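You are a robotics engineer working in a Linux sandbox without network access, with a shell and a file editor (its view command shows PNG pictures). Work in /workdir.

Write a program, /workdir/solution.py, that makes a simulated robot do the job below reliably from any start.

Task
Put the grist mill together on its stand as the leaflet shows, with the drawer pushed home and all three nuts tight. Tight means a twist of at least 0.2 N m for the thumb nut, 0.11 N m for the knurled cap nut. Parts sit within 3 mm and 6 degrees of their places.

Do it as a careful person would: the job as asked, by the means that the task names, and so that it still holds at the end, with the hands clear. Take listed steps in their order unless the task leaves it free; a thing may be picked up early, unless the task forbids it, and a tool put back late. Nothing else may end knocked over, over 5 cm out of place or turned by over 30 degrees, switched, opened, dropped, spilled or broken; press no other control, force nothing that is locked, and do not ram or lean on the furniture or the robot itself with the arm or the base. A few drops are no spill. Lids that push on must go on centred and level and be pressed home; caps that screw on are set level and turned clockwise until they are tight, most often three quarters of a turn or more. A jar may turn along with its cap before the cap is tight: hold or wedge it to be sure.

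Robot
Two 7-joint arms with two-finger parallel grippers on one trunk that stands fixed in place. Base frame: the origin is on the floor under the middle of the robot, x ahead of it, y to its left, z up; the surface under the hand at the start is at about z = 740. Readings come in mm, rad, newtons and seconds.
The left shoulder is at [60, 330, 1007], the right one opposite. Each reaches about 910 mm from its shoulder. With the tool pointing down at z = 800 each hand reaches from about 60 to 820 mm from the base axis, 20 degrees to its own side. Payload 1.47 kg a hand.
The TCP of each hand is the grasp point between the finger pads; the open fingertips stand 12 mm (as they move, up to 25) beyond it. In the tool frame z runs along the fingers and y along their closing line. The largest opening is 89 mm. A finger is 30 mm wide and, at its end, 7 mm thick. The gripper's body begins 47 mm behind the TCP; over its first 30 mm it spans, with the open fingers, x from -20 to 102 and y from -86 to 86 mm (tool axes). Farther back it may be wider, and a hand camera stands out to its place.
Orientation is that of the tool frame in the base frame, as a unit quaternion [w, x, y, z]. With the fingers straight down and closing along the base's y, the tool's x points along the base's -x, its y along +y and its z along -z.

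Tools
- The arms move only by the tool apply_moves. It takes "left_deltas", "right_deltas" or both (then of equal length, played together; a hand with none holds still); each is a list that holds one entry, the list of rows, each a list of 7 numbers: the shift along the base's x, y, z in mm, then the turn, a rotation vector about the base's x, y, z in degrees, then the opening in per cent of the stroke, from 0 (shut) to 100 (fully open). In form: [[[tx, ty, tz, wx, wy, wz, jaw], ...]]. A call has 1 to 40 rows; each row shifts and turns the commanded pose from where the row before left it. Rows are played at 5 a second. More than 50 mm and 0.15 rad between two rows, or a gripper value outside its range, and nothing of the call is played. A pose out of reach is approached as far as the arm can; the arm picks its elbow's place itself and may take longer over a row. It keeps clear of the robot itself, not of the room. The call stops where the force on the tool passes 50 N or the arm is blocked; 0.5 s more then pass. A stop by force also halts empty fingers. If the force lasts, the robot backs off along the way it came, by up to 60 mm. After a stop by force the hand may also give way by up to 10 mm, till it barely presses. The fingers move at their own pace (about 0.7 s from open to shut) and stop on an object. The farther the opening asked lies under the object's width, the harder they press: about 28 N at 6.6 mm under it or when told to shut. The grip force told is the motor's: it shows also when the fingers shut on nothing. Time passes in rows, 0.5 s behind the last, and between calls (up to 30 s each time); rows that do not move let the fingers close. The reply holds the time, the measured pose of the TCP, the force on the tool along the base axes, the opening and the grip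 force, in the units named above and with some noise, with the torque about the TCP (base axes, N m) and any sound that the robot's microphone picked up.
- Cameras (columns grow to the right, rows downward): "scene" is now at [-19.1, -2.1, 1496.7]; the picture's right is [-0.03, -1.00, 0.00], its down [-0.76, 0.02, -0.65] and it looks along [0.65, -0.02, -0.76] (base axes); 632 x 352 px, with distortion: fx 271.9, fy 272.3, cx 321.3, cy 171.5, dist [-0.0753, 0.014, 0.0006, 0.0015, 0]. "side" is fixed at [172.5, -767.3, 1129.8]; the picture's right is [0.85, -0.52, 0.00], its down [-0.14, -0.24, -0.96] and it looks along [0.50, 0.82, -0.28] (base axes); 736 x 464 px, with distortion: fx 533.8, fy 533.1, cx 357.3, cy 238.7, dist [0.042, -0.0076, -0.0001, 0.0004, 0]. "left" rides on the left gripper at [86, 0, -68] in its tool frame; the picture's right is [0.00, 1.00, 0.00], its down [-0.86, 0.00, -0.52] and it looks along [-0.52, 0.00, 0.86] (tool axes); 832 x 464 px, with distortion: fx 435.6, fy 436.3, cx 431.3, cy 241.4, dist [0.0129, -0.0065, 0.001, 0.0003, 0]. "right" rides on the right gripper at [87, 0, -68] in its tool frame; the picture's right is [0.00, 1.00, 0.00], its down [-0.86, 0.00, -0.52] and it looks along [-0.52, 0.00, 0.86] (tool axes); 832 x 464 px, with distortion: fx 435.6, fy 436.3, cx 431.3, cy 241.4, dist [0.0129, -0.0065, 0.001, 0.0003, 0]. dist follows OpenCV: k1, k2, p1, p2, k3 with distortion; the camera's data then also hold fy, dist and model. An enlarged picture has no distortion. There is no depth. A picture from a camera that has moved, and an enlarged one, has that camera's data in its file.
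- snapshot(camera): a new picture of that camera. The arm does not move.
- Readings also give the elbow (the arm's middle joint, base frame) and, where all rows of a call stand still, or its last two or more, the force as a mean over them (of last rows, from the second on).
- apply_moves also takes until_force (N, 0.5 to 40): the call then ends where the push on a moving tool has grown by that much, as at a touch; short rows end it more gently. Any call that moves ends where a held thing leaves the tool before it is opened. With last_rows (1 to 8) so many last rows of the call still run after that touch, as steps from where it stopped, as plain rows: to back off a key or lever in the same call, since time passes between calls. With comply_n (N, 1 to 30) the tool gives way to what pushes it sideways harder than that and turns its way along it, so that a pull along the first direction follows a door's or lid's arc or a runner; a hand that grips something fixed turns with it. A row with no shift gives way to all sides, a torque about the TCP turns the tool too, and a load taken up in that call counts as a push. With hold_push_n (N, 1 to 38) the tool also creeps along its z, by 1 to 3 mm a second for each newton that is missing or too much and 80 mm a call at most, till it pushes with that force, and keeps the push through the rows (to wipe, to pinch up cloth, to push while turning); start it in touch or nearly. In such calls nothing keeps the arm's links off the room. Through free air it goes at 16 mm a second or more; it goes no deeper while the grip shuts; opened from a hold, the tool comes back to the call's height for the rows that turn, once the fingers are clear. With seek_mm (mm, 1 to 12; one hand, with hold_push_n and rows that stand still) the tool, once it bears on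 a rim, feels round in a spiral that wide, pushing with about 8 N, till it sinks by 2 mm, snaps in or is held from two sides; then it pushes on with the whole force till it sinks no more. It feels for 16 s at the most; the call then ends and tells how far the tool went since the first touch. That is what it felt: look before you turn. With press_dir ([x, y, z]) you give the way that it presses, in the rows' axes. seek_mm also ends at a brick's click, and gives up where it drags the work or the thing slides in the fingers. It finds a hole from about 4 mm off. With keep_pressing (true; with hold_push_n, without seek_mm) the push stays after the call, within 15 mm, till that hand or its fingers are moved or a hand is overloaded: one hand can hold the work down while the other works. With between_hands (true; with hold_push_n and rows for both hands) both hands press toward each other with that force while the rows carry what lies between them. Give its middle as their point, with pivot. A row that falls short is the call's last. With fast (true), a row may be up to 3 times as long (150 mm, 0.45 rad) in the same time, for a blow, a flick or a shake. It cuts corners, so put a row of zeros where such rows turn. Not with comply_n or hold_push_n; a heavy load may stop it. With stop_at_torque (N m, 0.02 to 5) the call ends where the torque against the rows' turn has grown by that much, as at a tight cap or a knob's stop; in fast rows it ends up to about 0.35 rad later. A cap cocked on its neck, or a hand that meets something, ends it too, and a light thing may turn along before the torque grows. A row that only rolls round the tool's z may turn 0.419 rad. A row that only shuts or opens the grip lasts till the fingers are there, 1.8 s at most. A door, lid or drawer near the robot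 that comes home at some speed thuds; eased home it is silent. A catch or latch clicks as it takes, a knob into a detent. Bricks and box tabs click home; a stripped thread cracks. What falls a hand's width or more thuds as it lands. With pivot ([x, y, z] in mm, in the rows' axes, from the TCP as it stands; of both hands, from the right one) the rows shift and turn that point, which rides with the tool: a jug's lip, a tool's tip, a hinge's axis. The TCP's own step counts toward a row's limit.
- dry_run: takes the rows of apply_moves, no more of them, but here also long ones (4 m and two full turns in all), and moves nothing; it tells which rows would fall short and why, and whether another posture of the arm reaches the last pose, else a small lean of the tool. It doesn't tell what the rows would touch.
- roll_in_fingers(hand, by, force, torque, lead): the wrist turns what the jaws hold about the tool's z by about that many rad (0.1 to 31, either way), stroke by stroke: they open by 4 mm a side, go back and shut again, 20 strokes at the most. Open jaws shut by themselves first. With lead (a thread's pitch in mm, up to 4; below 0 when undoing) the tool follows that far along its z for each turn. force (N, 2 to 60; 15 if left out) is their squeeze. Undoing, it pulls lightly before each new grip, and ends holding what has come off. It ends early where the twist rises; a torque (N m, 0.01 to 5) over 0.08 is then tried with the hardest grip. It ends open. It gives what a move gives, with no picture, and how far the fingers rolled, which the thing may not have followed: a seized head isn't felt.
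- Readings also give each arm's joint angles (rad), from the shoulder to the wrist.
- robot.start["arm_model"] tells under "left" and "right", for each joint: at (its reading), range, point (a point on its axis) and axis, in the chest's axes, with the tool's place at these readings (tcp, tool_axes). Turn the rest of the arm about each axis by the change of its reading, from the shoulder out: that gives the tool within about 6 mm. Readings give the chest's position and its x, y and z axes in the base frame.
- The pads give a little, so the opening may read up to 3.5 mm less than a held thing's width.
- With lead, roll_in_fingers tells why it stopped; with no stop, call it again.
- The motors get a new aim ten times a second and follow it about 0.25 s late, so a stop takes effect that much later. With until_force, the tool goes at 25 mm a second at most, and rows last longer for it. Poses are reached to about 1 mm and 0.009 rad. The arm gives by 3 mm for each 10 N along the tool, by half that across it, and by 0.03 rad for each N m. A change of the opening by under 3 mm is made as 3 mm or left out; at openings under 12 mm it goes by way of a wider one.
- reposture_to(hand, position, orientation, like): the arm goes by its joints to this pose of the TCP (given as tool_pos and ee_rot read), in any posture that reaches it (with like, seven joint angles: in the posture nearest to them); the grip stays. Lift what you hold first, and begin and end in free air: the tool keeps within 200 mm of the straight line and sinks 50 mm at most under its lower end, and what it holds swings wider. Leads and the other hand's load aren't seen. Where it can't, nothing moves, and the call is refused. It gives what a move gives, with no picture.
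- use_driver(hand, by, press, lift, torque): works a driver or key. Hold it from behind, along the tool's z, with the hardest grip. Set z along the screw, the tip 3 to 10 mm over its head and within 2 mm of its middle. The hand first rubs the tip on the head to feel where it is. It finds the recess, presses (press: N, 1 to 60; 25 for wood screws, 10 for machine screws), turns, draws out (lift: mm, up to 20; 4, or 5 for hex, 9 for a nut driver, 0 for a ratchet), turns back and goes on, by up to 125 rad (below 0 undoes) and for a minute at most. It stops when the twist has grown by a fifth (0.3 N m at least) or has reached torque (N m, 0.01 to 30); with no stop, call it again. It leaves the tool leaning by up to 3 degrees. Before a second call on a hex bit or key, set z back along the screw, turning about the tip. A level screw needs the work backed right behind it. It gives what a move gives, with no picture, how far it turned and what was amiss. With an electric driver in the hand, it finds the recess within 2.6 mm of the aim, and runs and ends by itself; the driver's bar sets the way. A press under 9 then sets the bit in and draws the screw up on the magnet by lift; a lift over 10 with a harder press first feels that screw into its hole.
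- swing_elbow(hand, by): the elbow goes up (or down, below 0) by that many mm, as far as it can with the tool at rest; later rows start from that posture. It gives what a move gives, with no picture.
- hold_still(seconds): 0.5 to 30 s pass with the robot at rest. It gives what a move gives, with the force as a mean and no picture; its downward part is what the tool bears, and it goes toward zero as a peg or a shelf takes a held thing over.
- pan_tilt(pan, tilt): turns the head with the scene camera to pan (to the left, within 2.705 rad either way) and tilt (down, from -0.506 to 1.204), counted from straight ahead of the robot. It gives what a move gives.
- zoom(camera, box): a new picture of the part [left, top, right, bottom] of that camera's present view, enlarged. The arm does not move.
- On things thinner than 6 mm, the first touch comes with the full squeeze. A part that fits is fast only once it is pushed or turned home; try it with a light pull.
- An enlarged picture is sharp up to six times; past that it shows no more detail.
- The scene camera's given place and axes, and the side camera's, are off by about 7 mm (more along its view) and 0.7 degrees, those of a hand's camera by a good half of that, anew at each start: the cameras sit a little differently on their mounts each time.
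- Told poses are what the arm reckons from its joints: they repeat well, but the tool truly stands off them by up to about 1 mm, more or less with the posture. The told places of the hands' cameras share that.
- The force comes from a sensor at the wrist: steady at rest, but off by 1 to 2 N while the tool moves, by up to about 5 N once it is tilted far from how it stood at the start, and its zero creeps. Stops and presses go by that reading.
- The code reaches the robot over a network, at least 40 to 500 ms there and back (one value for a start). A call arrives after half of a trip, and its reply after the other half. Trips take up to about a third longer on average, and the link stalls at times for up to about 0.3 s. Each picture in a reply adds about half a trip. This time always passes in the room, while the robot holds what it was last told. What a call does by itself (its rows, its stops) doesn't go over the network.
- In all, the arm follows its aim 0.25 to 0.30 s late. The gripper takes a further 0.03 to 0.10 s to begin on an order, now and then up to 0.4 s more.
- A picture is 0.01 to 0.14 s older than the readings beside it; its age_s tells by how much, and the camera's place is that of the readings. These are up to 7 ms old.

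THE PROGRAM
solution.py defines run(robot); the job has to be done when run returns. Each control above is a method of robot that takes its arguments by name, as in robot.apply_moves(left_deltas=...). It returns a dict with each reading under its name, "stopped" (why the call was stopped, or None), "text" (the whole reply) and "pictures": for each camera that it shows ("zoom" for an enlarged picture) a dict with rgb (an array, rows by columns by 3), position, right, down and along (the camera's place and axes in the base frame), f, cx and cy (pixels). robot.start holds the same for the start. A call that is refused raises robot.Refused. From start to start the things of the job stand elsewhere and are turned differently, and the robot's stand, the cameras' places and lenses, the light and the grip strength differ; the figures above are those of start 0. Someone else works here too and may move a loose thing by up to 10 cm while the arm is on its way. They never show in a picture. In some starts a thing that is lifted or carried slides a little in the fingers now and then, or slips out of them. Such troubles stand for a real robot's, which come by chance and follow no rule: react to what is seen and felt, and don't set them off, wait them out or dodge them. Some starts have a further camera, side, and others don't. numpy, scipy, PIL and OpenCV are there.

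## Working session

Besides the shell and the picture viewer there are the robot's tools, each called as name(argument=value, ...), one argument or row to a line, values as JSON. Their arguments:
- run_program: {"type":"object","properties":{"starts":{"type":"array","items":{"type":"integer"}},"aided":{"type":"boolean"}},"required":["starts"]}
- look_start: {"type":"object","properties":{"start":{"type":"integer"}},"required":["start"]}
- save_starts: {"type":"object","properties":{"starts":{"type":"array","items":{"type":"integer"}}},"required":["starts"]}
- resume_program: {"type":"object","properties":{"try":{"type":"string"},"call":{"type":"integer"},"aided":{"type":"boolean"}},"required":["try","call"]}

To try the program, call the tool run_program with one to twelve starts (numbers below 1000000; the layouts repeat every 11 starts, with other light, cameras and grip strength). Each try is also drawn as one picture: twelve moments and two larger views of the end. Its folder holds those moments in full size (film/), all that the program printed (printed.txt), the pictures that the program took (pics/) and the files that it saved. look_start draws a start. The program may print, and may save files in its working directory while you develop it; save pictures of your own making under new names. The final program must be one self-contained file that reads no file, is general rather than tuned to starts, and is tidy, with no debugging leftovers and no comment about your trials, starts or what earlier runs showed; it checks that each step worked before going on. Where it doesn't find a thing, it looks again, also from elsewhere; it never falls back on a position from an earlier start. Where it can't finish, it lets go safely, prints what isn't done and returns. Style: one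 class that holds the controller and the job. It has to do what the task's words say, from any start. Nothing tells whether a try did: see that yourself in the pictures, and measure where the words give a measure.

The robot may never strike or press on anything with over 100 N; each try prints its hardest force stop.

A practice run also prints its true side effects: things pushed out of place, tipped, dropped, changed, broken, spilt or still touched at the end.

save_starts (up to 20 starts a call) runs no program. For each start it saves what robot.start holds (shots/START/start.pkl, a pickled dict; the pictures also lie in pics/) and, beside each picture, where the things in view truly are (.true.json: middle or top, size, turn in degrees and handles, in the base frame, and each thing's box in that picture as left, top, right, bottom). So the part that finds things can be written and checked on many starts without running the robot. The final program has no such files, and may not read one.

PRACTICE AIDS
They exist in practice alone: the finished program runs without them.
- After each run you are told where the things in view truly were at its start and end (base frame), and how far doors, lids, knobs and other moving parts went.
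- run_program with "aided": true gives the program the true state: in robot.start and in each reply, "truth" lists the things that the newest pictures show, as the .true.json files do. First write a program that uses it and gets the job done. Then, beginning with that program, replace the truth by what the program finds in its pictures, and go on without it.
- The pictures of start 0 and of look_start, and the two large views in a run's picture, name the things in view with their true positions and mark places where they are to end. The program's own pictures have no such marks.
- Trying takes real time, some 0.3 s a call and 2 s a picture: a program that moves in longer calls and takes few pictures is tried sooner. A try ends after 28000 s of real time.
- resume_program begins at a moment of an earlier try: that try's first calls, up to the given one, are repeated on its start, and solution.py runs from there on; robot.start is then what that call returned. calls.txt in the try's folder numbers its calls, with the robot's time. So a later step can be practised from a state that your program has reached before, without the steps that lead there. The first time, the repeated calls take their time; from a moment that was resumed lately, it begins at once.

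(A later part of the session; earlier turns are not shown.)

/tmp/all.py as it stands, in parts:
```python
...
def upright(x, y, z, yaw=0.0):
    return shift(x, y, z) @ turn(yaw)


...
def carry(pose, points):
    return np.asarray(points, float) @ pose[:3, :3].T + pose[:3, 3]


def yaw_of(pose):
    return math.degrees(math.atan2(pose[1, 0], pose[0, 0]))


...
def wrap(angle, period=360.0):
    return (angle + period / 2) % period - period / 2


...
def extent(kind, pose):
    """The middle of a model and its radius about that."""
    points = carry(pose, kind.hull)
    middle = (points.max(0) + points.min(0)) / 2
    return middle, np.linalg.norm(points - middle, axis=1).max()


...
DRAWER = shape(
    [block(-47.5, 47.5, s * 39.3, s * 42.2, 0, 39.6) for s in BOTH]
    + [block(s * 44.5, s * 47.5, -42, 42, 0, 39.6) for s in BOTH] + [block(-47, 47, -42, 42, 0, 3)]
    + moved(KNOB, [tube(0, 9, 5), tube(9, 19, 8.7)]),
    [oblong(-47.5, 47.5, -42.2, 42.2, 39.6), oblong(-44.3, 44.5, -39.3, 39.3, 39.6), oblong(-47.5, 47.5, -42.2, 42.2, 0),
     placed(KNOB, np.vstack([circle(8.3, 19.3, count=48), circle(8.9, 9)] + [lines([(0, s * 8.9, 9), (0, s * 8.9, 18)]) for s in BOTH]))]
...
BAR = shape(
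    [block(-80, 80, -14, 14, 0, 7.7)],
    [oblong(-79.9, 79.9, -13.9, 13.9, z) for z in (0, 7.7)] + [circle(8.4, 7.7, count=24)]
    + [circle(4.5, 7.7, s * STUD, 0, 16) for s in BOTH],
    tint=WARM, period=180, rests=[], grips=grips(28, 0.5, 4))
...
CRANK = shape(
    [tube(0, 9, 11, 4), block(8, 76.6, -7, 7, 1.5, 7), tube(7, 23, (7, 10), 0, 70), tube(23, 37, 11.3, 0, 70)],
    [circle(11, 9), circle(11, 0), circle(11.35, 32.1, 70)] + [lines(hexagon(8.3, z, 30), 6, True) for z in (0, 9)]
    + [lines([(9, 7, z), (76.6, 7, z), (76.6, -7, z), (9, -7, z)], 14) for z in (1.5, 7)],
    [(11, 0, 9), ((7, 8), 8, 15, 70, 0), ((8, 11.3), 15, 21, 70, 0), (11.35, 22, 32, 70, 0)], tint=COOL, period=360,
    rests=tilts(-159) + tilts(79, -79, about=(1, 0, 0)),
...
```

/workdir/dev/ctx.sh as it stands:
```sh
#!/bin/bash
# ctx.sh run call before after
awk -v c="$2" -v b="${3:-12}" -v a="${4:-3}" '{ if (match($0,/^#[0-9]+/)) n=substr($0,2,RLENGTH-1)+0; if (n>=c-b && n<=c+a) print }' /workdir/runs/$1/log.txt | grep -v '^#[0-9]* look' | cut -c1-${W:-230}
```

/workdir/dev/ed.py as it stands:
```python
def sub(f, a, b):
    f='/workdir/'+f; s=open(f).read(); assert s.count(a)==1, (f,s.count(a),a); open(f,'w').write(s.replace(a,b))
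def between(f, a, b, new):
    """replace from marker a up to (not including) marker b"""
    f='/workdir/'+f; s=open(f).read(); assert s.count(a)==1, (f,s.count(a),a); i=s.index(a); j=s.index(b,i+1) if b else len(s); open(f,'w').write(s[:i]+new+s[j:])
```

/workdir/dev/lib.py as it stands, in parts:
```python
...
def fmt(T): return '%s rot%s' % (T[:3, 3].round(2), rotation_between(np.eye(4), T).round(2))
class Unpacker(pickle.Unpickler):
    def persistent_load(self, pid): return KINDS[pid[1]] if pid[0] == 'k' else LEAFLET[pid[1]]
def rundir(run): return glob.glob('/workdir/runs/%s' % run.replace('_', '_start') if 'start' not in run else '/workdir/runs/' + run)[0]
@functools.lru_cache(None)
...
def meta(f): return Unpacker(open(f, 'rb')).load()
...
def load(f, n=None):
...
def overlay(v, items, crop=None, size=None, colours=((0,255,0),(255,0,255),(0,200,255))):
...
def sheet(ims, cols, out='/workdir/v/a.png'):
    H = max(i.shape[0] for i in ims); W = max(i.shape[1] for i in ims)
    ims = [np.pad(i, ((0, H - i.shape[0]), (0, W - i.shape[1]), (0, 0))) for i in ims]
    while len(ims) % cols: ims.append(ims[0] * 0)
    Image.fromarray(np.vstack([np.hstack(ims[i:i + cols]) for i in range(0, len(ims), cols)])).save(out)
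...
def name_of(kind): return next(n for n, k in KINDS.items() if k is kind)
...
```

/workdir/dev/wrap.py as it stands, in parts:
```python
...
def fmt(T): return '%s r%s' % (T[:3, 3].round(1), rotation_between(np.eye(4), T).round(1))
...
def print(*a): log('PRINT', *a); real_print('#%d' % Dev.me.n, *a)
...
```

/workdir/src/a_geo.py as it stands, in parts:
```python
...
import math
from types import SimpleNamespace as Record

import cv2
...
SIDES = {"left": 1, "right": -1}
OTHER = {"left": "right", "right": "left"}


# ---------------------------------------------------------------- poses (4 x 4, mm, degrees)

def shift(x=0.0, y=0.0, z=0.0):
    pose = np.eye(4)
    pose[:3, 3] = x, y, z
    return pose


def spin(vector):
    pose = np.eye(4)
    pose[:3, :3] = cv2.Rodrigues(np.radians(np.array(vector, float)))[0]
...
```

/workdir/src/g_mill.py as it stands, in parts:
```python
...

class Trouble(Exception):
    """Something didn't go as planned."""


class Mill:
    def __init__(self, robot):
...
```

```bash
cd /workdir; python3 - <<'E'
import pickle,glob
for n in sorted(glob.glob('shots/*/start.pkl')):
    s=pickle.load(open(n,'rb')); print(n[6:-10], s['left_tool_pos'], s['right_tool_pos'], s['left_elbow'], s['right_elbow'], s['chest position'])
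E
```

```text
0 [359.2, 157.0, 1087.2] [356.9, -161.2, 1118.6] [24.0, 418.0, 1288.9] [37.0, -431.2, 1285.9] [0.1, 0.2, 1007.0]
1 [361.5, 150.5, 1095.8] [345.3, -611.4, 1125.7] [36.9, 423.0, 1289.1] [37.0, -324.9, 1303.8] [0.1, -0.0, 1006.8]
10 [366.5, 138.1, 1158.5] [326.2, -217.4, 1139.8] [26.0, 369.0, 1299.9] [13.1, -473.8, 1263.1] [0.1, 0.1, 1007.0]
1004 [363.2, 146.4, 1152.1] [363.2, -146.0, 1116.0] [44.2, 405.9, 1294.1] [33.0, -405.9, 1294.1] [-0.0, -0.1, 1007.0]
14 [362.3, 150.5, 1096.3] [348.3, -608.1, 1079.8] [38.0, 422.0, 1289.0] [41.0, -312.0, 1304.1] [0.0, 0.1, 1007.0]
15 [372.6, 120.1, 1109.5] [389.3, -250.2, 1109.8] [27.0, 364.0, 1301.0] [55.1, -492.0, 1255.9] [-0.0, -0.1, 1006.9]
2 [378.4, 101.4, 1098.0] [414.3, -207.5, 1067.6] [36.0, 353.0, 1303.1] [74.1, -461.9, 1274.1] [0.0, -0.0, 1007.1]
25 [370.4, 127.4, 1078.1] [355.4, -164.7, 1096.0] [35.2, 390.0, 1297.0] [32.0, -436.0, 1284.0] [0.1, -0.1, 1007.1]
3 [368.9, 131.1, 1077.9] [405.6, -222.6, 1100.0] [33.2, 393.0, 1297.1] [69.0, -470.2, 1269.1] [0.0, -0.1, 1007.0]
36 [373.6, 118.3, 1128.3] [417.9, -199.6, 1061.3] [31.0, 359.9, 1301.8] [78.1, -455.9, 1275.9] [0.1, -0.1, 1007.0]
4 [382.7, 83.3, 1152.6] [389.4, -249.6, 1087.5] [55.9, 337.1, 1305.0] [53.0, -495.9, 1253.9] [0.1, 0.1, 1006.9]
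5 [367.6, 133.5, 1134.6] [465.7, -166.1, 1055.5] [48.1, 399.9, 1296.3] [117.2, -413.1, 1287.0] [-0.0, -0.2, 1007.2]
6 [380.9, 93.5, 1112.0] [406.1, -222.3, 1090.4] [41.8, 347.1, 1303.9] [68.0, -472.0, 1268.9] [-0.0, 0.1, 1007.1]
7 [349.8, 176.2, 1115.4] [432.8, -163.3, 1056.8] [9.9, 419.9, 1285.8] [89.9, -419.0, 1290.0] [0.1, -0.1, 1007.0]
8 [374.6, 113.5, 1093.0] [396.7, -237.9, 1060.2] [40.1, 375.9, 1300.1] [55.9, -490.0, 1257.9] [-0.0, 0.1, 1007.1]
9 [388.5, 251.4, 1080.6] [400.4, -540.9, 1156.6] [7.0, 436.9, 1280.0] [60.0, -308.1, 1304.1] [-0.0, 0.2, 1007.1]
```

```bash
cd /workdir; W=200 dev/ctx.sh 018_start23 139 16 0; echo; W=200 dev/ctx.sh 018_start25 151 16 0; echo; W=200 dev/ctx.sh 018_start33 217 16 3
```

```text
#123 t249 repos l  -> [540.6 375.4 845. ] w17.3 F[0.1, 0.0, 0.2] j7 -1.46 
    fit drawer 0.56 d [-0.3  0.  -0. ] r[0.  0.  0.6]
#126 t252 apply l[  0.   -0.3 -10.   -0.    0.    0.6]  -> [540.6 375.5 835.6] w17.3 F[0.6, 0.0, 0.1] j7 -1.46 
#127 t255 apply l[  0.   0. -50.   0.   0.   0.] until_f=6 -> [540.4 375.3 784.8] w17.3 F[-0.1, -0.1, 0.1] j7 -1.46 
#128 t256 apply l[0. 0. 0. 0. 0. 0.]  -> [540.3 375.4 784.8] w4.1 F[0.4, 0.3, 0.3] j7 -1.46 
    fit drawer 0.49 d [-0.8 -0.2 -0. ] r[0.  0.  0.6]
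#131 t262 apply l[ 0.  0. 60.  0.  0.  0.] until_f=12 -> [540.7 375.2 844.8] w4.1 F[-0.3, 0.1, -0.8] j7 -1.45 
== fetched drawer left lean 0 cost 1.5
#132 t264 repos l  -> [429.5  57.5 875.6] w4.1 F[0.5, 0.0, -0.5] j7 -2.50 
#133 t266 repos l  -> [495.6   9.3 836. ] w4.1 F[0.0, 0.1, -0.8] j7 -2.48 
    TRUTH held grits drawer [ 0.31 -0.72  0.5 ] yaw -90.0 tilt 0
    fit drawer 0.63 d [0.4 0.3 0.1] r[ 0.1 -0.3  0.1]
    fit drawer 0.68 d [ 0.9 -0.4 -0.4] r[ 0.1 -0.4 -0.3]
    fit stand 0.00 d [0. 0. 0.] r[0. 0. 0.]
#136 t269 apply l[-0.1 -0.1 -5.  -0.1  0.3 -0.1]  -> [495.4  10.  830.4] w4.1 F[-0.1, -0.2, -0.8] j7 -2.49 
#137 t272 apply l[  0.    0.  -38.8   0.    0.    0. ] until_f=6 -> [495.1  10.  792.1] w4.1 F[-0.1, -0.1, -0.5] j7 -2.48 
#138 t273 apply l[56.   0.2  0.   0.   0.   0. ] until_f=8 -> [504.6   9.6 791. ] w4.1 F[-2.1, 0.7, -0.6] j7 -2.50 stopped in row 2 (left hand): TOUCH
#139 t275 apply l[-9.4 -0.  -0.   0.   0.   0. ] until_f=8 -> [496.1   9.3 791.9] w4.1 F[0.1, 0.3, -0.8] j7 -2.48 
PRINT fit the drawer: the drawer doesn't enter its slot

    fit drawer 0.72 d [ 0.4 -0.7 -0. ] r[-0.   0.  -0.6]
#137 t223 apply l[ -0.8  -1.1 -10.    0.    0.   -0.6]  -> [607.9 275.3 835.8] w16.4 F[-0.2, -0.1, -0.2] j7 -2.79 
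#138 t226 apply l[  0.   0. -50.   0.   0.   0.] until_f=6 -> [607.1 274.4 784.7] w16.4 F[-0.1, -0.3, -0.3] j7 -2.74 
#139 t227 apply l[0. 0. 0. 0. 0. 0.]  -> [606.9 275.8 784.9] w4.0 F[-0.2, -0.1, -0.1] j7 -2.74 
    fit drawer 0.62 d [-0.2 -0.7 -0. ] r[-0.  -0.  -0.4]
#142 t231 apply l[ 0.  0. 60.  0.  0.  0.] until_f=12 -> [606.8 275.5 845.2] w4.0 F[-0.2, -0.2, -1.2] j7 -2.80 
== fetched drawer left lean 0 cost 3.2
#143 t233 repos l  -> [606.8 274.9 895.8] w4.0 F[-0.1, -0.4, -1.0] j7 -2.85 
#144 t235 repos l  -> [472.3  32.4 876.6] w4.0 F[-0.2, -0.2, -1.0] j7 -2.50 
#145 t236 repos l  -> [545.3 -20.6 836. ] w4.0 F[-0.2, -0.2, -1.2] j7 -2.51 
    TRUTH held grits drawer [-1.1   0.14  0.55] yaw -90.0 tilt 0
    fit drawer 0.67 d [0.3 0.1 0. ] r[-0.1 -0.3 -0.1]
    fit drawer 0.71 d [ 1.1  0.4 -0.1] r[-0.  -0.7  0.1]
    fit stand 0.00 d [0. 0. 0.] r[0. 0. 0.]
#148 t238 apply l[ 0.  -0.3 -5.   0.1  0.3  0.1]  -> [545.2 -20.5 831.4] w4.0 F[-0.2, -0.5, -1.2] j7 -2.50 
#149 t240 apply l[  0.    0.  -38.8   0.    0.    0. ] until_f=6 -> [545.4 -20.7 792.5] w4.0 F[-0.1, -0.6, -1.0] j7 -2.50 
#150 t242 apply l[56.  -0.1  0.   0.   0.   0. ] until_f=8 -> [555.3 -20.9 792.4] w4.0 F[-1.5, 0.0, -1.1] j7 -2.49 stopped in row 2 (left hand): TOUCH
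#151 t243 apply l[-10.1   0.   -0.    0.    0.    0. ] until_f=8 -> [545.5 -20.  792.4] w4.0 F[-0.1, -0.5, -1.2] j7 -2.50 
PRINT fit the drawer: the drawer doesn't enter its slot

#201 t374 repos l  -> [597.9 292.3 845.1] w17.3 F[0.1, 0.1, -0.1] j7 2.01 
    fit drawer 0.62 d [ 0.1 -0.4 -0. ] r[ 0.  -0.  -0.3]
#204 t377 apply l[ -0.5   0.  -10.    0.    0.   -0.3]  -> [597.5 292.5 835.6] w17.3 F[0.1, 0.2, 0.0] j7 2.00 
#205 t380 apply l[  0.   0. -50.   0.   0.   0.] until_f=6 -> [597.3 292.6 784.5] w17.3 F[-0.3, 0.0, 0.2] j7 2.00 
#206 t381 apply l[0. 0. 0. 0. 0. 0.]  -> [597.3 292.6 784.7] w4.0 F[-0.1, 0.4, 0.1] j7 2.00 
    fit drawer 0.60 d [ 0.9  0.1 -0. ] r[-0.  -0.   0.8]
#209 t386 apply l[ 0.  0. 60.  0.  0.  0.] until_f=12 -> [597.2 292.7 845.1] w4.0 F[0.0, 0.0, -1.0] j7 2.00 
== fetched drawer left lean 0 cost 1.5
#210 t392 repos l  -> [429.7  57.9 875.7] w4.0 F[0.0, 0.4, -1.1] j7 -2.52 
#211 t394 repos l  -> [495.3   9.9 835.9] w4.0 F[0.2, 0.1, -1.4] j7 -2.50 
    TRUTH held grits drawer [-0.46 -0.77 -1.82] yaw -91.0 tilt 3
    fit drawer 0.59 d [ 0.5  0.7 -0.2] r[0.2 0.1 0.6]
    fit drawer 0.69 d [ 0.1 -0.2 -2.2] r[ 0.3  1.8 -0.3]
    fit stand 0.00 d [0. 0. 0.] r[0. 0. 0.]
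#214 t396 apply l[-0.2 -0.3 -5.  -0.2 -0.1 -0.6]  -> [494.6   9.9 830.3] w4.0 F[0.1, 0.1, -0.9] j7 -2.50 
#215 t399 apply l[  0.    0.  -38.8   0.    0.    0. ] until_f=6 -> [495.4   8.9 793.4] w4.0 F[-1.0, 0.1, 2.9] j7 -2.50 
#216 t400 apply l[56.  0.  0.  0.  0.  0.] until_f=8 -> [505.5  10.4 791.1] w4.0 F[-1.5, 0.8, -0.9] j7 -2.52 stopped in row 2 (left hand): TOUCH
#217 t402 apply l[-10.7  -0.   -0.    0.    0.    0. ] until_f=8 -> [495.4   9.5 792.1] w4.0 F[0.2, 0.0, -1.0] j7 -2.51 
PRINT fit the drawer: the drawer doesn't enter its slot
#218 t404 apply l[ 0.2  0.3 43.8  0.2  0.1  0.6] until_f=15 -> [495.6  10.  836. ] w4.0 F[0.0, 0.1, -1.2] j7 -2.50 
#219 t405 apply r[0. 0. 0. 0. 0. 0.]  -> [ 400.3 -329.5 1089.7] w88.7 F[0.3, 1.0, 0.3] j7 0.00 
#220 t407 repos l  -> [430.4  57.9 875.3] w4.0 F[0.1, 0.0, -1.2] j7 -2.52 
REFUSED reposture_to it found no way there; nothing moved
```

```bash
cd /workdir; W=200 dev/ctx.sh 018_start26 116 10 0; echo; W=200 dev/ctx.sh 018_start29 707 8 0; echo; W=200 dev/ctx.sh 018_start31 162 14 0;  echo; W=220 dev/ctx.sh 018_start31 558 24 0
```

```text
#106 t190 repos l  -> [501.7 -97.9 834.8] w70.8 F[0.2, -0.4, -0.2] j7 0.33 
    fit ring 0.86 d [-0.2  0.  -0. ] r[-0.  -0.  -0.2]
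#109 t193 apply l[ -0.2   0.  -10.    0.    0.   -0.2]  -> [501.6 -97.  825.2] w70.8 F[-0.1, -0.3, 0.0] j7 0.32 
#110 t196 apply l[  0.   0. -50.   0.   0.   0.] until_f=6 -> [501.5 -97.4 774.7] w70.8 F[0.1, -0.2, -0.2] j7 0.32 
#111 t199 apply l[0. 0. 0. 0. 0. 0.]  -> [501.5 -97.5 775. ] w55.2 F[0.3, -0.6, -0.1] j7 0.32 
    fit ring 0.84 d [ 0.2 -0.   0. ] r[0.  0.  0.7]
#114 t204 apply l[ 0.  0. 60.  0.  0.  0.] until_f=12 -> [501.6 -97.7 835.2] w55.2 F[0.0, -0.4, -1.9] j7 0.32 
== fetched ring left lean 0 cost 0.0
REFUSED reposture_to it found no way there; nothing moved
#115 t205 repos l  -> [ 440.5 -184.2  836.7] w55.2 F[1.0, -0.1, -1.4] j7 0.48 
REFUSED reposture_to it found no way there; nothing moved
#116 t207 repos l  -> [ 402.5 -223.5  838. ] w55.2 F[0.2, -0.2, -1.6] j7 0.56 
REFUSED reposture_to it found no way there; nothing moved
PRINT fit the drawer: the arm can't go there (it found no way there; nothing moved)

#699 t1402 apply l[0. 0. 0. 0. 0. 0.]  -> [601.6 -14.6 938.5] w20.5 F[1.1, -0.6, 0.6] j7 0.02 
#700 t1403 apply l[ 0.  0. 12.  0.  0.  0.] until_f=8 -> [601.4 -14.9 951.2] w20.5 F[1.2, -0.8, 0.3] j7 0.02 
#701 t1404 apply l[0. 0. 0. 0. 0. 0.]  -> [601.4 -14.9 950.9] w28.5 F[1.3, -0.8, 0.4] j7 0.02 
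#702 t1406 apply l[ 0.  0. 18.  0.  0.  0.] until_f=8 -> [601.8 -14.7 968.5] w28.5 F[0.9, -0.6, 0.3] j7 0.02 
    fit crank 0.44 d [-0.2  0.6 -0. ] r[ 0.  -0.   0.9]
==== fit the cap nut (call 704)
#705 t1408 apply l[0. 0. 0. 0. 0. 0.]  -> [602.1 -14.3 968.7] w36.5 F[1.2, -0.3, 0.3] j7 0.02 
REFUSED reposture_to it found no way there; nothing moved
#706 t1411 repos l  -> [ 532.1 -145.8  925. ] w36.5 F[1.0, -0.3, 0.6] j7 -1.13 
REFUSED reposture_to it found no way there; nothing moved
#707 t1412 repos l  -> [ 485.1 -204.   901.3] w36.5 F[0.8, -0.5, 0.3] j7 -1.70 
REFUSED reposture_to it found no way there; nothing moved
PRINT fit the cap nut: the arm can't go there (it found no way there; nothing moved)

#148 t235 apply l[ 0.  0. 12.  0.  0.  0.] until_f=8 -> [627.7  69.2 830.7] w61.6 F[-0.6, -0.4, 0.0] j7 -1.66 
#149 t236 apply l[0. 0. 0. 0. 0. 0.]  -> [627.7  69.4 830.4] w69.6 F[-0.5, -0.4, 0.0] j7 -1.66 
#150 t237 apply l[ 0.  0. 18.  0.  0.  0.] until_f=8 -> [627.8  69.2 849.1] w69.6 F[-0.3, -0.1, 0.0] j7 -1.66 
    fit sieve 0.81 d [ 0. -0.  0.] r[ 0. -0. -0.]
==== fit the lower bush (call 152)
#153 t242 repos l  -> [ 400.1  330.1 1090.2] w69.6 F[0.5, -1.3, -1.1] j7 -0.00 
#154 t243 apply r[0. 0. 0. 0. 0. 0.]  -> [ 399.9 -329.9 1089.8] w36.0 F[0.3, 0.3, 0.1] j7 0.01 
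#155 t247 repos r  -> [ 602.1 -193.1  835.3] w36.0 F[0.5, 0.5, 0.0] j7 2.37 
    fit bush 0.79 d [ 0.2 -0.1  0. ] r[ 0. -0. -0.]
#158 t249 apply r[ -0.4   0.2 -10.   -0.    0.    0. ]  -> [ 601.5 -193.   824.9] w36.0 F[0.5, 0.3, 0.1] j7 2.37 
#159 t252 apply r[  0.   0. -50.   0.   0.   0.] until_f=6 -> [ 602.  -192.8  774.3] w36.0 F[0.2, 0.3, 0.2] j7 2.37 
#160 t253 apply r[0. 0. 0. 0. 0. 0.]  -> [ 602.  -192.8  774.5] w0.0 F[0.1, 0.3, 0.1] j7 2.37 
    fit bush 0.00 d [0. 0. 0.] r[0. 0. 0.]
PRINT fit the lower bush: the fingers have missed the part

#534 t1223 repos l  -> [762.8  78.3 828.7] w28.4 F[0.3, -0.8, -0.4] j7 -0.41 
    fit crank 0.77 d [ 0.4 -0.1  0. ] r[-0.  0. -0.]
#537 t1225 apply l[ -0.6   0.  -10.    0.    0.   -0. ]  -> [762.6  77.4 818.8] w28.4 F[0.4, -0.3, -0.2] j7 -0.41 
#538 t1228 apply l[  0.   0. -50.   0.   0.   0.] until_f=6 -> [762.5  77.7 768.7] w28.4 F[0.4, -0.4, -0.4] j7 -0.41 
#539 t1229 apply l[0. 0. 0. 0. 0. 0.]  -> [762.4  77.8 768.3] w14.0 F[0.4, -0.3, -0.3] j7 -0.41 
    fit crank 0.81 d [-0.1 -0.   0. ] r[0.  0.  0.2]
#542 t1234 apply l[ 0.  0. 60.  0.  0.  0.] until_f=12 -> [762.6  77.8 828.4] w14.0 F[0.3, -0.4, -1.1] j7 -0.41 
== fetched crank left lean -10 cost 5.2
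#543 t1236 repos l  -> [656.7 114.8 979.1] w14.0 F[0.4, -0.9, -1.6] j7 -0.41 
#544 t1238 repos l  -> [ 605.1   50.9 1027.8] w14.0 F[-0.4, -0.2, -1.1] j7 1.28 
#545 t1239 repos l  -> [606.1  50.6 978.9] w14.0 F[-0.3, -0.9, -1.3] j7 1.30 
    TRUTH held mill crank [0.72 0.51 0.1 ] yaw -139.0 tilt 0
    fit crank 0.79 d [0. 0. 0.] r[ 0.1  0.1 -0.5]
    fit crank 0.81 d [0.4 0.4 0.8] r[ 0.8 -0.7 -0.5]
    fit stand 0.88 d [ 0.1  0.1 -0. ] r[0.  0.  0.1]
#548 t1242 apply l[ 0.4 -0.1 -7.3 -0.  -0.1  0.7]  -> [605.9  50.2 971.1] w14.0 F[0.0, -0.8, -0.9] j7 1.32 
#549 t1244 apply l[  0.    0.  -29.8   0.    0.    0. ] until_f=7 -> [606.5  49.7 951. ] w14.0 F[-0.4, -0.3, -0.7] j7 1.33 stopped in row 6 (left hand): TOUCH
#550 t1258 apply l[0. 0. 0. 0. 0. 0.] hold_pu=10,seek_mm=3,press_d=[0, 0, -1] -> [602.8  51.8 946.3] w14.0 F[1.6, -1.4, -0.6] j7 1.35 stopped in row 3 (left hand): it sank and bears again, or is held from two sides; the 
     TEXT ['the left tool went since the first touch: [-3.7, 1.8, -4.3]']
#551 t1259 apply l[ 0.   0.  -5.9  0.   0.   0. ] until_f=7 -> [602.6  50.6 946.1] w14.0 F[0.7, -1.0, 5.2] j7 1.36 
#552 t1271 apply l[0. 0. 0. 0. 0. 0.] hold_pu=10,seek_mm=3,press_d=[0, 0, -1] -> [606.9  50.8 945.7] w14.0 F[-0.9, -0.2, 0.2] j7 1.34 stopped in row 3 (left hand): it sank and bears again, or is held from two sides; the 
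     TEXT ['the left tool went since the first touch: [4.1, 0.3, -0.2]']
#553 t1272 apply l[0. 0. 0. 0. 0. 0.]  -> [607.8  51.  945.8] w20.4 F[0.2, -0.1, 0.0] j7 1.34 
#554 t1273 apply l[ 0.  0. 12.  0.  0.  0.] until_f=8 -> [607.9  51.  957.8] w20.4 F[-0.2, -0.4, -0.5] j7 1.33 
#555 t1274 apply l[0. 0. 0. 0. 0. 0.]  -> [607.9  51.  957.6] w28.4 F[-0.2, -0.4, -0.5] j7 1.33 
#556 t1275 apply l[ 0.  0. 18.  0.  0.  0.] until_f=8 -> [607.7  51.1 975.5] w28.4 F[-0.3, -0.1, -0.5] j7 1.32 
    fit crank 0.50 d [ 0.   0.5 -0. ] r[ 0.  -0.   0.5]
PRINT fit the crank: the part isn't seen in its seat
```

```bash
cd /workdir; for d in runs/018_* runs/017_*; do awk '/==== fit the crank/{p=1} /==== fit the cap/{p=0} p' $d/log.txt | awk '/TRUTH held/{q=1} q' | grep -E 'TRUTH|until_f=7|seek|went|fit crank|PRINT' | sed -e 's/stopped in row.*TOUCH/TOUCH/; s/stopped in row 3 (left hand)://; s/stopped in row 3 (right hand)://; s/hold_pu.*-1\]/SEEK/' | cut -c1-150 | head -12; echo "-- $d"; done
```

```text
    TRUTH held mill crank [ 0.96 -0.09  0.2 ] yaw 130.0 tilt 0
    fit crank 0.67 d [ 0.1 -0.  -0. ] r[ 0.   0.  -0.2]
    fit crank 0.70 d [ 0.5 -0.6  0.8] r[-0.6 -0.5 -0.3]
#638 t1581 apply l[  0.    0.  -30.5   0.    0.    0. ] until_f=7 -> [608.6  -6.3 941.4] w14.0 F[-1.1, 0.9, 3.1] j7 -0.34 
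    fit crank 0.46 d [-0.3  0.1 -0. ] r[-0.  -0.  -0.6]
-- runs/018_start23
    TRUTH held mill crank [ 1.45 -0.28 -0.2 ] yaw 134.0 tilt 0
    fit crank 0.70 d [ 0.1 -0.   0. ] r[ 0. -0.  0.]
    fit crank 0.73 d [ 0.6 -0.6  0.9] r[-0.7 -0.6  0. ]
#519 t1218 apply r[  0.    0.  -30.9   0.    0.    0. ] until_f=7 -> [606.3  -6.7 941.1] w14.0 F[-1.5, 1.3, 3.7] j7 1.35 
    fit crank 0.40 d [-0.2  0.4 -0. ] r[-0.  -0.   0.5]
-- runs/018_start24
    TRUTH held mill crank [1.14 0.03 0.02] yaw -166.0 tilt 0
    fit crank 0.73 d [ 0. -0.  0.] r[ 0.  -0.   0.2]
    fit crank 0.79 d [1.4 0.2 1.5] r[ 0.5 -2.1  0.2]
#590 t1240 apply l[  0.    0.  -30.4   0.    0.    0. ] until_f=7 -> [649.   12.3 941.5] w14.0 F[-1.8, -0.6, 2.7] j7 0.74 
    fit crank 0.61 d [ 0.3  0.1 -0. ] r[-0.  -0.   0.3]
-- runs/018_start25
-- runs/018_start26
    TRUTH held mill crank [-1.1  -1.09  0.41] yaw -156.0 tilt 1
    fit crank 0.64 d [-0.2 -0.1  0.2] r[ 0.2 -0.5 -0.1]
    fit crank 0.70 d [-2.6 -1.1  1.7] r[-0.5  1.1  0. ]
#583 t1270 apply l[  0.    0.  -30.4   0.    0.    0. ] until_f=7 -> [650.3   6.4 941.9] w14.0 F[-0.2, 1.8, 3.1] j7 -2.20 
    fit crank 0.53 d [-0.4  0.1  0. ] r[ 0.  -0.   0.7]
-- runs/018_start27
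    TRUTH held mill crank [-0.88 -0.23  0.2 ] yaw 160.0 tilt 0
    fit crank 0.81 d [-0.1  0.1 -0. ] r[-0.  -0.1  0. ]
    fit crank 0.75 d [-2.6  0.9  1.9] r[0.4 0.8 0.1]
#513 t1227 apply r[  0.    0.  -29.5   0.    0.    0. ] until_f=7 -> [598.7 -18.5 941.7] w14.0 F[0.2, -0.5, 2.2] j7 -2.26 
    fit crank 0.61 d [-0.4 -0.   0. ] r[-0. -0.  0.]
-- runs/018_start28
    TRUTH held mill crank [ 0.86 -0.53  0.49] yaw 149.0 tilt 0
    fit crank 0.74 d [ 0.1 -0.   0.1] r[ 0.  -0.1  0.2]
    fit crank 0.78 d [ 0.7 -0.5  1.1] r[-0.5 -0.7  0.1]
#698 t1401 apply l[  0.    0.  -30.3   0.    0.    0. ] until_f=7 -> [602.5 -14.3 941.5] w14.1 F[0.0, -0.1, 3.4] j7 0.01 
    fit crank 0.44 d [-0.2  0.6 -0. ] r[ 0.  -0.   0.9]
-- runs/018_start29
    TRUTH held mill crank [-1.8   0.34  0.2 ] yaw 154.0 tilt 0
    fit crank 0.71 d [-0.1  0.   0.2] r[-0.2 -0.4 -0. ]
    fit crank 0.77 d [-1.5  0.7  1.3] r[-0.1 -0.2 -0.2]
#613 t1624 apply r[  0.    0.  -30.6   0.    0.    0. ] until_f=7 -> [600.5 -17.2 941.3] w13.9 F[1.7, -1.2, 1.5] j7 -2.17 
    fit crank 0.55 d [-0.2  0.1  0. ] r[-0. -0. -0.]
-- runs/018_start30
    TRUTH held mill crank [0.72 0.51 0.1 ] yaw -139.0 tilt 0
    fit crank 0.79 d [0. 0. 0.] r[ 0.1  0.1 -0.5]
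    fit crank 0.81 d [0.4 0.4 0.8] r[ 0.8 -0.7 -0.5]
#549 t1244 apply l[  0.    0.  -29.8   0.    0.    0. ] until_f=7 -> [606.5  49.7 951. ] w14.0 F[-0.4, -0.3, -0.7] j7 1.33 TOUCH
#550 t1258 apply l[0. 0. 0. 0. 0. 0.] SEEK -> [602.8  51.8 946.3] w14.0 F[1.6, -1.4, -0.6] j7 1.35  it sank and bears again, or is held from two sides
     TEXT ['the left tool went since the first touch: [-3.7, 1.8, -4.3]']
#551 t1259 apply l[ 0.   0.  -5.9  0.   0.   0. ] until_f=7 -> [602.6  50.6 946.1] w14.0 F[0.7, -1.0, 5.2] j7 1.36 
#552 t1271 apply l[0. 0. 0. 0. 0. 0.] SEEK -> [606.9  50.8 945.7] w14.0 F[-0.9, -0.2, 0.2] j7 1.34  it sank and bears again, or is held from two sides
     TEXT ['the left tool went since the first touch: [4.1, 0.3, -0.2]']
    fit crank 0.50 d [ 0.   0.5 -0. ] r[ 0.  -0.   0.5]
PRINT fit the crank: the part isn't seen in its seat
PRINT fit the crank: the part isn't found
-- runs/018_start31
-- runs/018_start32
-- runs/018_start33
-- runs/018_start34
    TRUTH held mill crank [ 0.4  -0.57  0.91] yaw 141.0 tilt 0
    fit crank 0.67 d [ 0.  -0.   0.2] r[-0.  -0.1 -0.1]
    fit crank 0.73 d [ 0.6 -0.5  1.2] r[-0.4 -0.5  0.4]
#555 t1506 apply l[  0.    0.  -30.1   0.    0.    0. ] until_f=7 -> [605.1 -11.4 949.4] w14.1 F[0.0, 0.2, -0.6] j7 -0.13 TOUCH
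#556 t1524 apply l[0. 0. 0. 0. 0. 0.] SEEK -> [600.6  -9.4 940. ] w14.1 F[4.4, -1.2, 7.3] j7 -0.12 
     TEXT ['the left tool went since the first touch: [-4.7, 1.9, -2.3]']
    fit crank 0.52 d [-0.1 -0.2  0. ] r[ 0.  -0.  -0.6]
-- runs/017_start0
-- runs/017_start5
```

```bash
cd /workdir; cat > dev/t_mech.py <<'E'
import sys; sys.path.insert(0,'/workdir/dev')
from lib import *
import collections
R=collections.defaultdict(list)
for d in sorted(glob.glob('/workdir/runs/018_*')+glob.glob('/workdir/runs/017_*')):
    ms=[meta(f) for f in sorted(glob.glob(d+'/[0-9]*.pkl'))]
    ts=[t for m in ms for t in m['truth'] if 'stand' in t['name']]
    e=np.array(ts[0]['centre'])-ms[-1]['stand'][:3,3]; e[2]=0
    for m in ms:
        L=m['held']
        if not L: continue
        P=m['tool']@L.in_hand; c=extent(L.kind,P)[0]
        t=[t for t in m['truth'] if name_of(L.kind) in t['name'] and np.linalg.norm(c-t['centre'])<20]
        if not t: continue
        t=t[0]; err=(np.array(t['centre'])-e-c)@m['tool'][:3,:3]
        G=L.in_hand@upright(*L.grip.point,L.grip.yaw)
        mid=extent(L.kind,np.eye(4))[0]
        yaw=np.degrees(G[0,1]*np.sign(G[1,1]))
        flat=L.kind in (DRAWER,CRANK,BAR)
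        lever=(carry(L.in_hand,mid)-G[:3,3])
        mech=-G[1,3]+(np.radians(yaw)*lever[0] if flat else 0)
        R[name_of(L.kind)].append((err[1],err[1]-mech,G[1,3],yaw))
for k,v in R.items():
    v=np.array(v); print(k,len(v),'vision err y: mean %.2f sd %.2f | mech err mean %.2f sd %.2f | offset %.2f sd %.2f yaw %.2f sd %.2f'%tuple(np.c_[v.mean(0),v.std(0)].ravel()))
print(np.array(R['drawer']).round(2).T)
E
export OMP_NUM_THREADS=1 OPENBLAS_NUM_THREADS=1; python3 dev/t_mech.py
```

```text
Traceback (most recent call last):
  File "/workdir/dev/t_mech.py", line 8, in <module>
    e=np.array(ts[0]['centre'])-ms[-1]['stand'][:3,3]; e[2]=0
               ~~^^^
IndexError: list index out of range
```

```bash
cd /workdir; ls runs/018_start23 | grep -v '^[0-9]\|state'; python3 - <<'E'
import json
j=json.load(open('shots/0/pics/'+sorted(__import__('os').listdir('shots/0/pics'))[2])) if 0 else None
import glob
f=glob.glob('shots/0/**/*scene.true.json',recursive=True)[0]
for t in json.load(open(f)): print(t)
E
```

```text
calls.txt
film
film.png
log.txt
pics
printed.txt
solution.py
time_s
things
```

```bash
cd /workdir; python3 - <<'E'
import json,glob
f=glob.glob('shots/0/**/*scene.true.json',recursive=True)[0]
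for t in json.load(open(f))['things']: print({k:v for k,v in t.items() if k!='box'})
E
```

```text
{'name': 'grits drawer', 'centre': [565.0, 263.0, 760.0], 'size': [85.0, 115.0, 40.0], 'yaw': -160.0, 'tilt': 0, 'foot_top_z': [740.0, 780.0]}
{'name': 'sieve ring', 'centre': [719.0, 437.0, 745.0], 'size': [56.0, 56.0, 11.0], 'yaw': 85.0, 'tilt': 0, 'foot_top_z': [740.0, 751.0]}
{'name': 'brass bush', 'centre': [494.0, -316.0, 748.0], 'size': [22.0, 22.0, 16.0], 'yaw': -40.0, 'tilt': 0, 'foot_top_z': [740.0, 756.0]}
{'name': 'brass bush', 'centre': [771.0, -146.0, 748.0], 'size': [22.0, 22.0, 16.0], 'yaw': 152.0, 'tilt': 0, 'foot_top_z': [740.0, 756.0]}
{'name': 'mill spindle', 'centre': [731.0, -345.0, 816.0], 'size': [20.0, 20.0, 136.0], 'yaw': -84.0, 'tilt': 0, 'foot_top_z': [748.0, 884.0]}
{'name': 'cone burr', 'centre': [553.0, -319.0, 751.0], 'size': [38.0, 38.0, 22.0], 'yaw': 148.0, 'tilt': 0, 'foot_top_z': [740.0, 762.0]}
{'name': 'feed worm', 'centre': [481.0, -74.0, 752.0], 'size': [27.0, 27.0, 24.0], 'yaw': 128.0, 'tilt': 0, 'foot_top_z': [740.0, 764.0]}
{'name': 'burr housing', 'centre': [681.0, 130.0, 758.0], 'size': [160.0, 66.0, 36.0], 'yaw': 6.0, 'tilt': 0, 'foot_top_z': [740.0, 776.0]}
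{'name': 'ring burr', 'centre': [455.0, 190.0, 751.0], 'size': [57.0, 66.0, 22.0], 'yaw': 8.0, 'tilt': 0, 'foot_top_z': [740.0, 762.0]}
{'name': 'enamel hopper', 'centre': [693.0, 264.0, 763.0], 'size': [99.0, 97.0, 47.0], 'yaw': 86.0, 'tilt': 0, 'foot_top_z': [740.0, 787.0]}
{'name': 'spacer sleeve', 'centre': [720.0, -236.0, 790.0], 'size': [16.0, 15.0, 84.0], 'yaw': -84.0, 'tilt': 0, 'foot_top_z': [748.0, 832.0]}
{'name': 'spacer sleeve', 'centre': [725.0, -286.0, 790.0], 'size': [16.0, 15.0, 84.0], 'yaw': -84.0, 'tilt': 0, 'foot_top_z': [748.0, 832.0]}
{'name': 'bridge bar', 'centre': [671.0, -301.0, 760.0], 'size': [160.0, 28.0, 8.0], 'yaw': -84.0, 'tilt': 0, 'foot_top_z': [756.0, 764.0]}
{'name': 'mill crank', 'centre': [469.0, 83.0, 759.0], 'size': [92.0, 23.0, 38.0], 'yaw': 79.0, 'tilt': 0, 'foot_top_z': [740.0, 778.0]}
{'name': 'thumb nut', 'centre': [537.0, -88.0, 746.0], 'size': [27.0, 26.0, 13.0], 'yaw': -12.0, 'tilt': 0, 'foot_top_z': [740.0, 753.0]}
{'name': 'thumb nut', 'centre': [879.0, -284.0, 746.0], 'size': [27.0, 26.0, 13.0], 'yaw': 175.0, 'tilt': 0, 'foot_top_z': [740.0, 753.0]}
```

```bash
cd /workdir; export OMP_NUM_THREADS=1 OPENBLAS_NUM_THREADS=1; python3 - <<'E'
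import sys; sys.path.insert(0,'dev')
from ed import *
sub('dev/t_mech.py',"""    ts=[t for m in ms for t in m['truth'] if 'stand' in t['name']]
    e=np.array(ts[0]['centre'])-ms[-1]['stand'][:3,3]; e[2]=0
""","""    e=np.zeros(3); print(fmt(ms[-1]['stand']))
""")
E
python3 dev/t_mech.py
```

```text
[628.57 -29.97 798.  ] rot[ 0.   -0.   -0.11]Traceback (most recent call last):
  File "/workdir/dev/t_mech.py", line 18, in <module>
    flat=L.kind in (DRAWER,CRANK,BAR)
         ^^^^^^^^^^^^^^^^^^^^^^^^^^^^
ValueError: The truth value of an array with more than one element is ambiguous. Use a.any() or a.all()
```

```bash
cd /workdir; export OMP_NUM_THREADS=1 OPENBLAS_NUM_THREADS=1; python3 - <<'E'
import sys; sys.path.insert(0,'dev')
from ed import *
sub('src/a_geo.py',"from types import SimpleNamespace as Record\n","")
sub('src/a_geo.py','''OTHER = {"left": "right", "right": "left"}
''','''OTHER = {"left": "right", "right": "left"}


class Trouble(Exception):
    """Something didn't go as planned."""


class Record:
    """A bundle of named values."""

    def __init__(self, **values):
        vars(self).update(values)
''')
sub('src/g_mill.py','''class Trouble(Exception):
    """Something didn't go as planned."""


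''','')
sub('dev/lib.py',"""class Unpacker(pickle.Unpickler):
""","""class Unpacker(pickle.Unpickler):
    def find_class(self, module, name): return Record if name in ('Record', 'SimpleNamespace') else super().find_class(module, name)
""")
E
python3 dev/t_mech.py
```

```text
[628.57 -29.97 798.  ] rot[ 0.   -0.   -0.11]
[677.61  20.   798.  ] rot[0.   0.   0.01]
[627.76 -30.01 798.  ] rot[ 0.   -0.    0.16]
[627.58 -29.93 798.  ] rot[-0.   -0.   -0.07]
[678.2   19.83 798.  ] rot[ 0.   -0.   -0.07]
[627.89 -80.   798.  ] rot[ 0.  -0.  -0.1]
[678.13  19.86 798.  ] rot[ 0.    0.   -0.13]
[627.99 -29.61 798.  ] rot[-0.    0.   -0.02]
[627.88 -30.39 798.  ] rot[-0.   -0.   -0.03]
[628.1  -30.05 798.  ] rot[ 0.   -0.   -0.11]
[627.73  69.93 798.  ] rot[-0.    0.    0.05]
[628.07 -79.39 798.  ] rot[ 0.    0.   -0.13]
[627.86 -30.07 798.  ] rot[ 0.   -0.    0.01]
[628.11 -29.86 798.  ] rot[ 0.    0.   -0.13]
drawer 14 vision err y: mean -0.21 sd 0.54 | mech err mean 0.16 sd 0.42 | offset 0.33 sd 0.42 yaw 0.09 sd 0.52
sieve 11 vision err y: mean -0.14 sd 0.31 | mech err mean -0.11 sd 0.31 | offset 0.03 sd 0.11 yaw -0.01 sd 0.16
bush 20 vision err y: mean -0.08 sd 0.31 | mech err mean -0.04 sd 0.30 | offset 0.04 sd 0.09 yaw -0.00 sd 0.11
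spindle 10 vision err y: mean -0.21 sd 0.20 | mech err mean -0.13 sd 0.26 | offset 0.08 sd 0.13 yaw 0.25 sd 1.02
cone 10 vision err y: mean 0.02 sd 0.39 | mech err mean 0.04 sd 0.35 | offset 0.02 sd 0.08 yaw -0.04 sd 0.22
worm 10 vision err y: mean 0.13 sd 0.46 | mech err mean 0.17 sd 0.44 | offset 0.04 sd 0.06 yaw 0.09 sd 0.18
housing 9 vision err y: mean -0.13 sd 0.29 | mech err mean -0.05 sd 0.32 | offset 0.08 sd 0.09 yaw 0.03 sd 0.10
ring 9 vision err y: mean 0.10 sd 0.30 | mech err mean 0.11 sd 0.27 | offset 0.00 sd 0.07 yaw -0.04 sd 0.21
hopper 9 vision err y: mean 0.81 sd 0.59 | mech err mean -0.03 sd 1.09 | offset -0.84 sd 0.78 yaw -0.04 sd 0.14
sleeve 18 vision err y: mean -0.02 sd 0.36 | mech err mean -0.07 sd 0.30 | offset -0.05 sd 0.22 yaw 0.07 sd 0.12
bar 9 vision err y: mean 0.00 sd 0.35 | mech err mean 0.02 sd 0.32 | offset 0.02 sd 0.08 yaw 0.08 sd 0.12
nut 18 vision err y: mean -0.03 sd 0.28 | mech err mean -0.01 sd 0.28 | offset 0.02 sd 0.09 yaw -0.01 sd 0.10
crank 9 vision err y: mean -0.27 sd 0.38 | mech err mean -0.14 sd 0.29 | offset 0.12 sd 0.24 yaw 0.15 sd 0.40
cap 1 vision err y: mean -0.10 sd 0.00 | mech err mean -0.10 sd 0.00 | offset 0.00 sd 0.00 yaw 0.09 sd 0.00
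[[ 0.19 -0.72 -0.05 -0.47  0.15  0.56 -0.73 -0.38  0.22 -0.18 -1.2   0.8  -0.77 -0.36]
 [-0.51 -0.01  0.63 -0.17 -0.38  0.14  0.15  0.01  0.45  0.44 -0.34  1.08  0.24  0.48]
 [-0.36  0.59  0.64  0.21 -0.42 -0.37  0.84  0.35  0.26  0.54  0.78  0.24  0.72  0.67]
 [-1.32  0.42  0.16  0.34 -0.36 -0.18  0.13  0.13 -0.08  0.3   0.27 -0.18  1.04  0.59]]
```

```bash
cd /workdir; export OMP_NUM_THREADS=1 OPENBLAS_NUM_THREADS=1; cat > dev/t_crank.py <<'E'
import sys; sys.path.insert(0,'/workdir/dev')
from lib import *
ims=[]
for d in sorted(glob.glob('/workdir/runs/018_*')+glob.glob('/workdir/runs/017_*')):
    out=[]
    for f in sorted(glob.glob(d+'/[0-9]*.pkl')):
        m=meta(f)
        if m['tag']!='fit the crank': continue
        fits=[x for x in m['fits'] if x[0]=='crank']
        if not fits: continue
        P=fits[0][1]; c=extent(CRANK,P)[0]
        t=[t for t in m['truth'] if 'crank' in t['name']]
        if t: out.append('%s%s y%.1f t%d'%('H' if m['held'] else '',((np.array(t[0]['centre'])-c)@P[:3,:3]).round(1),wrap(t[0]['yaw']-yaw_of(P),90),t[0]['tilt']))
        if d[-2:] in ('23','31','28'): v=load(f); ims.append(overlay(v,[(CRANK,P)],crop=380))
    print(d[-11:],' | '.join(out))
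sheet(ims[:12],4)
E
python3 dev/t_crank.py
```

```text
/017_start0 [-1.3  0.1  0.5] y0.3 t0 | [-1.6 -0.   0.5] y-0.8 t0 | H[-0.6  0.2  0.8] y-0.0 t0 | [ 0.9  0.4 -2.5] y0.5 t6
/017_start5 
018_start23 [-0.3  0.1  0.5] y-0.2 t0 | [-1.  -0.4  0.5] y-1.0 t0 | H[-0.6 -0.5  0.2] y-0.9 t0 | [ 0.9  0.3 -3.5] y-0.5 t7
018_start24 [0.2 0.2 0.5] y-0.3 t0 | [-0.  -0.6  0.5] y-0.7 t0 | H[-1.2 -0.8 -0.2] y-0.4 t0 | [ 4.2 -0.6 -2.5] y-0.4 t5
018_start25 [0.2 0.3 0.5] y0.4 t0 | [-0.   0.7  0.5] y0.5 t0 | H[-1.1 -0.  -0. ] y0.3 t0 | [-0.5 -0.7 -2.5] y-0.1 t5
018_start26 
018_start27 [ 1.2 -0.4  0.5] y0.5 t0 | [ 1.9 -0.3  0.5] y-0.3 t1 | H[1.  0.7 0.6] y-0.4 t1 | [ 1.7  0.3 -2.5] y-0.2 t5
018_start28 [0.3 0.  0.5] y0.1 t0 | [0.9 0.2 0.5] y0.3 t0 | H[0.7 0.5 0.3] y0.4 t0 | [ 0.6  0.4 -3.5] y0.2 t7
018_start29 [-0.5 -0.1  0.5] y-0.2 t0 | [-0.8  0.5  0.5] y0.1 t0 | H[-1.  -0.1  0.4] y0.5 t0 | [ 4.7 -0.9 -2.5] y0.3 t6
018_start30 [ 1.3 -3.1  0.5] y-4.5 t0 | [ 1.8 -0.3  0.5] y0.6 t0 | H[1.5 0.4 0.2] y-0.4 t0 | [ 0.7  0.4 -2.5] y0.4 t6
018_start31 [-0.5 -0.2  0.5] y-0.5 t0 | [-0.5 -0.1  0.5] y0.3 t0 | H[-0.8  0.4  0.1] y0.7 t0 | [ 0.4 -0.   1.5] y0.3 t10
018_start32 
018_start33 
018_start34 
```

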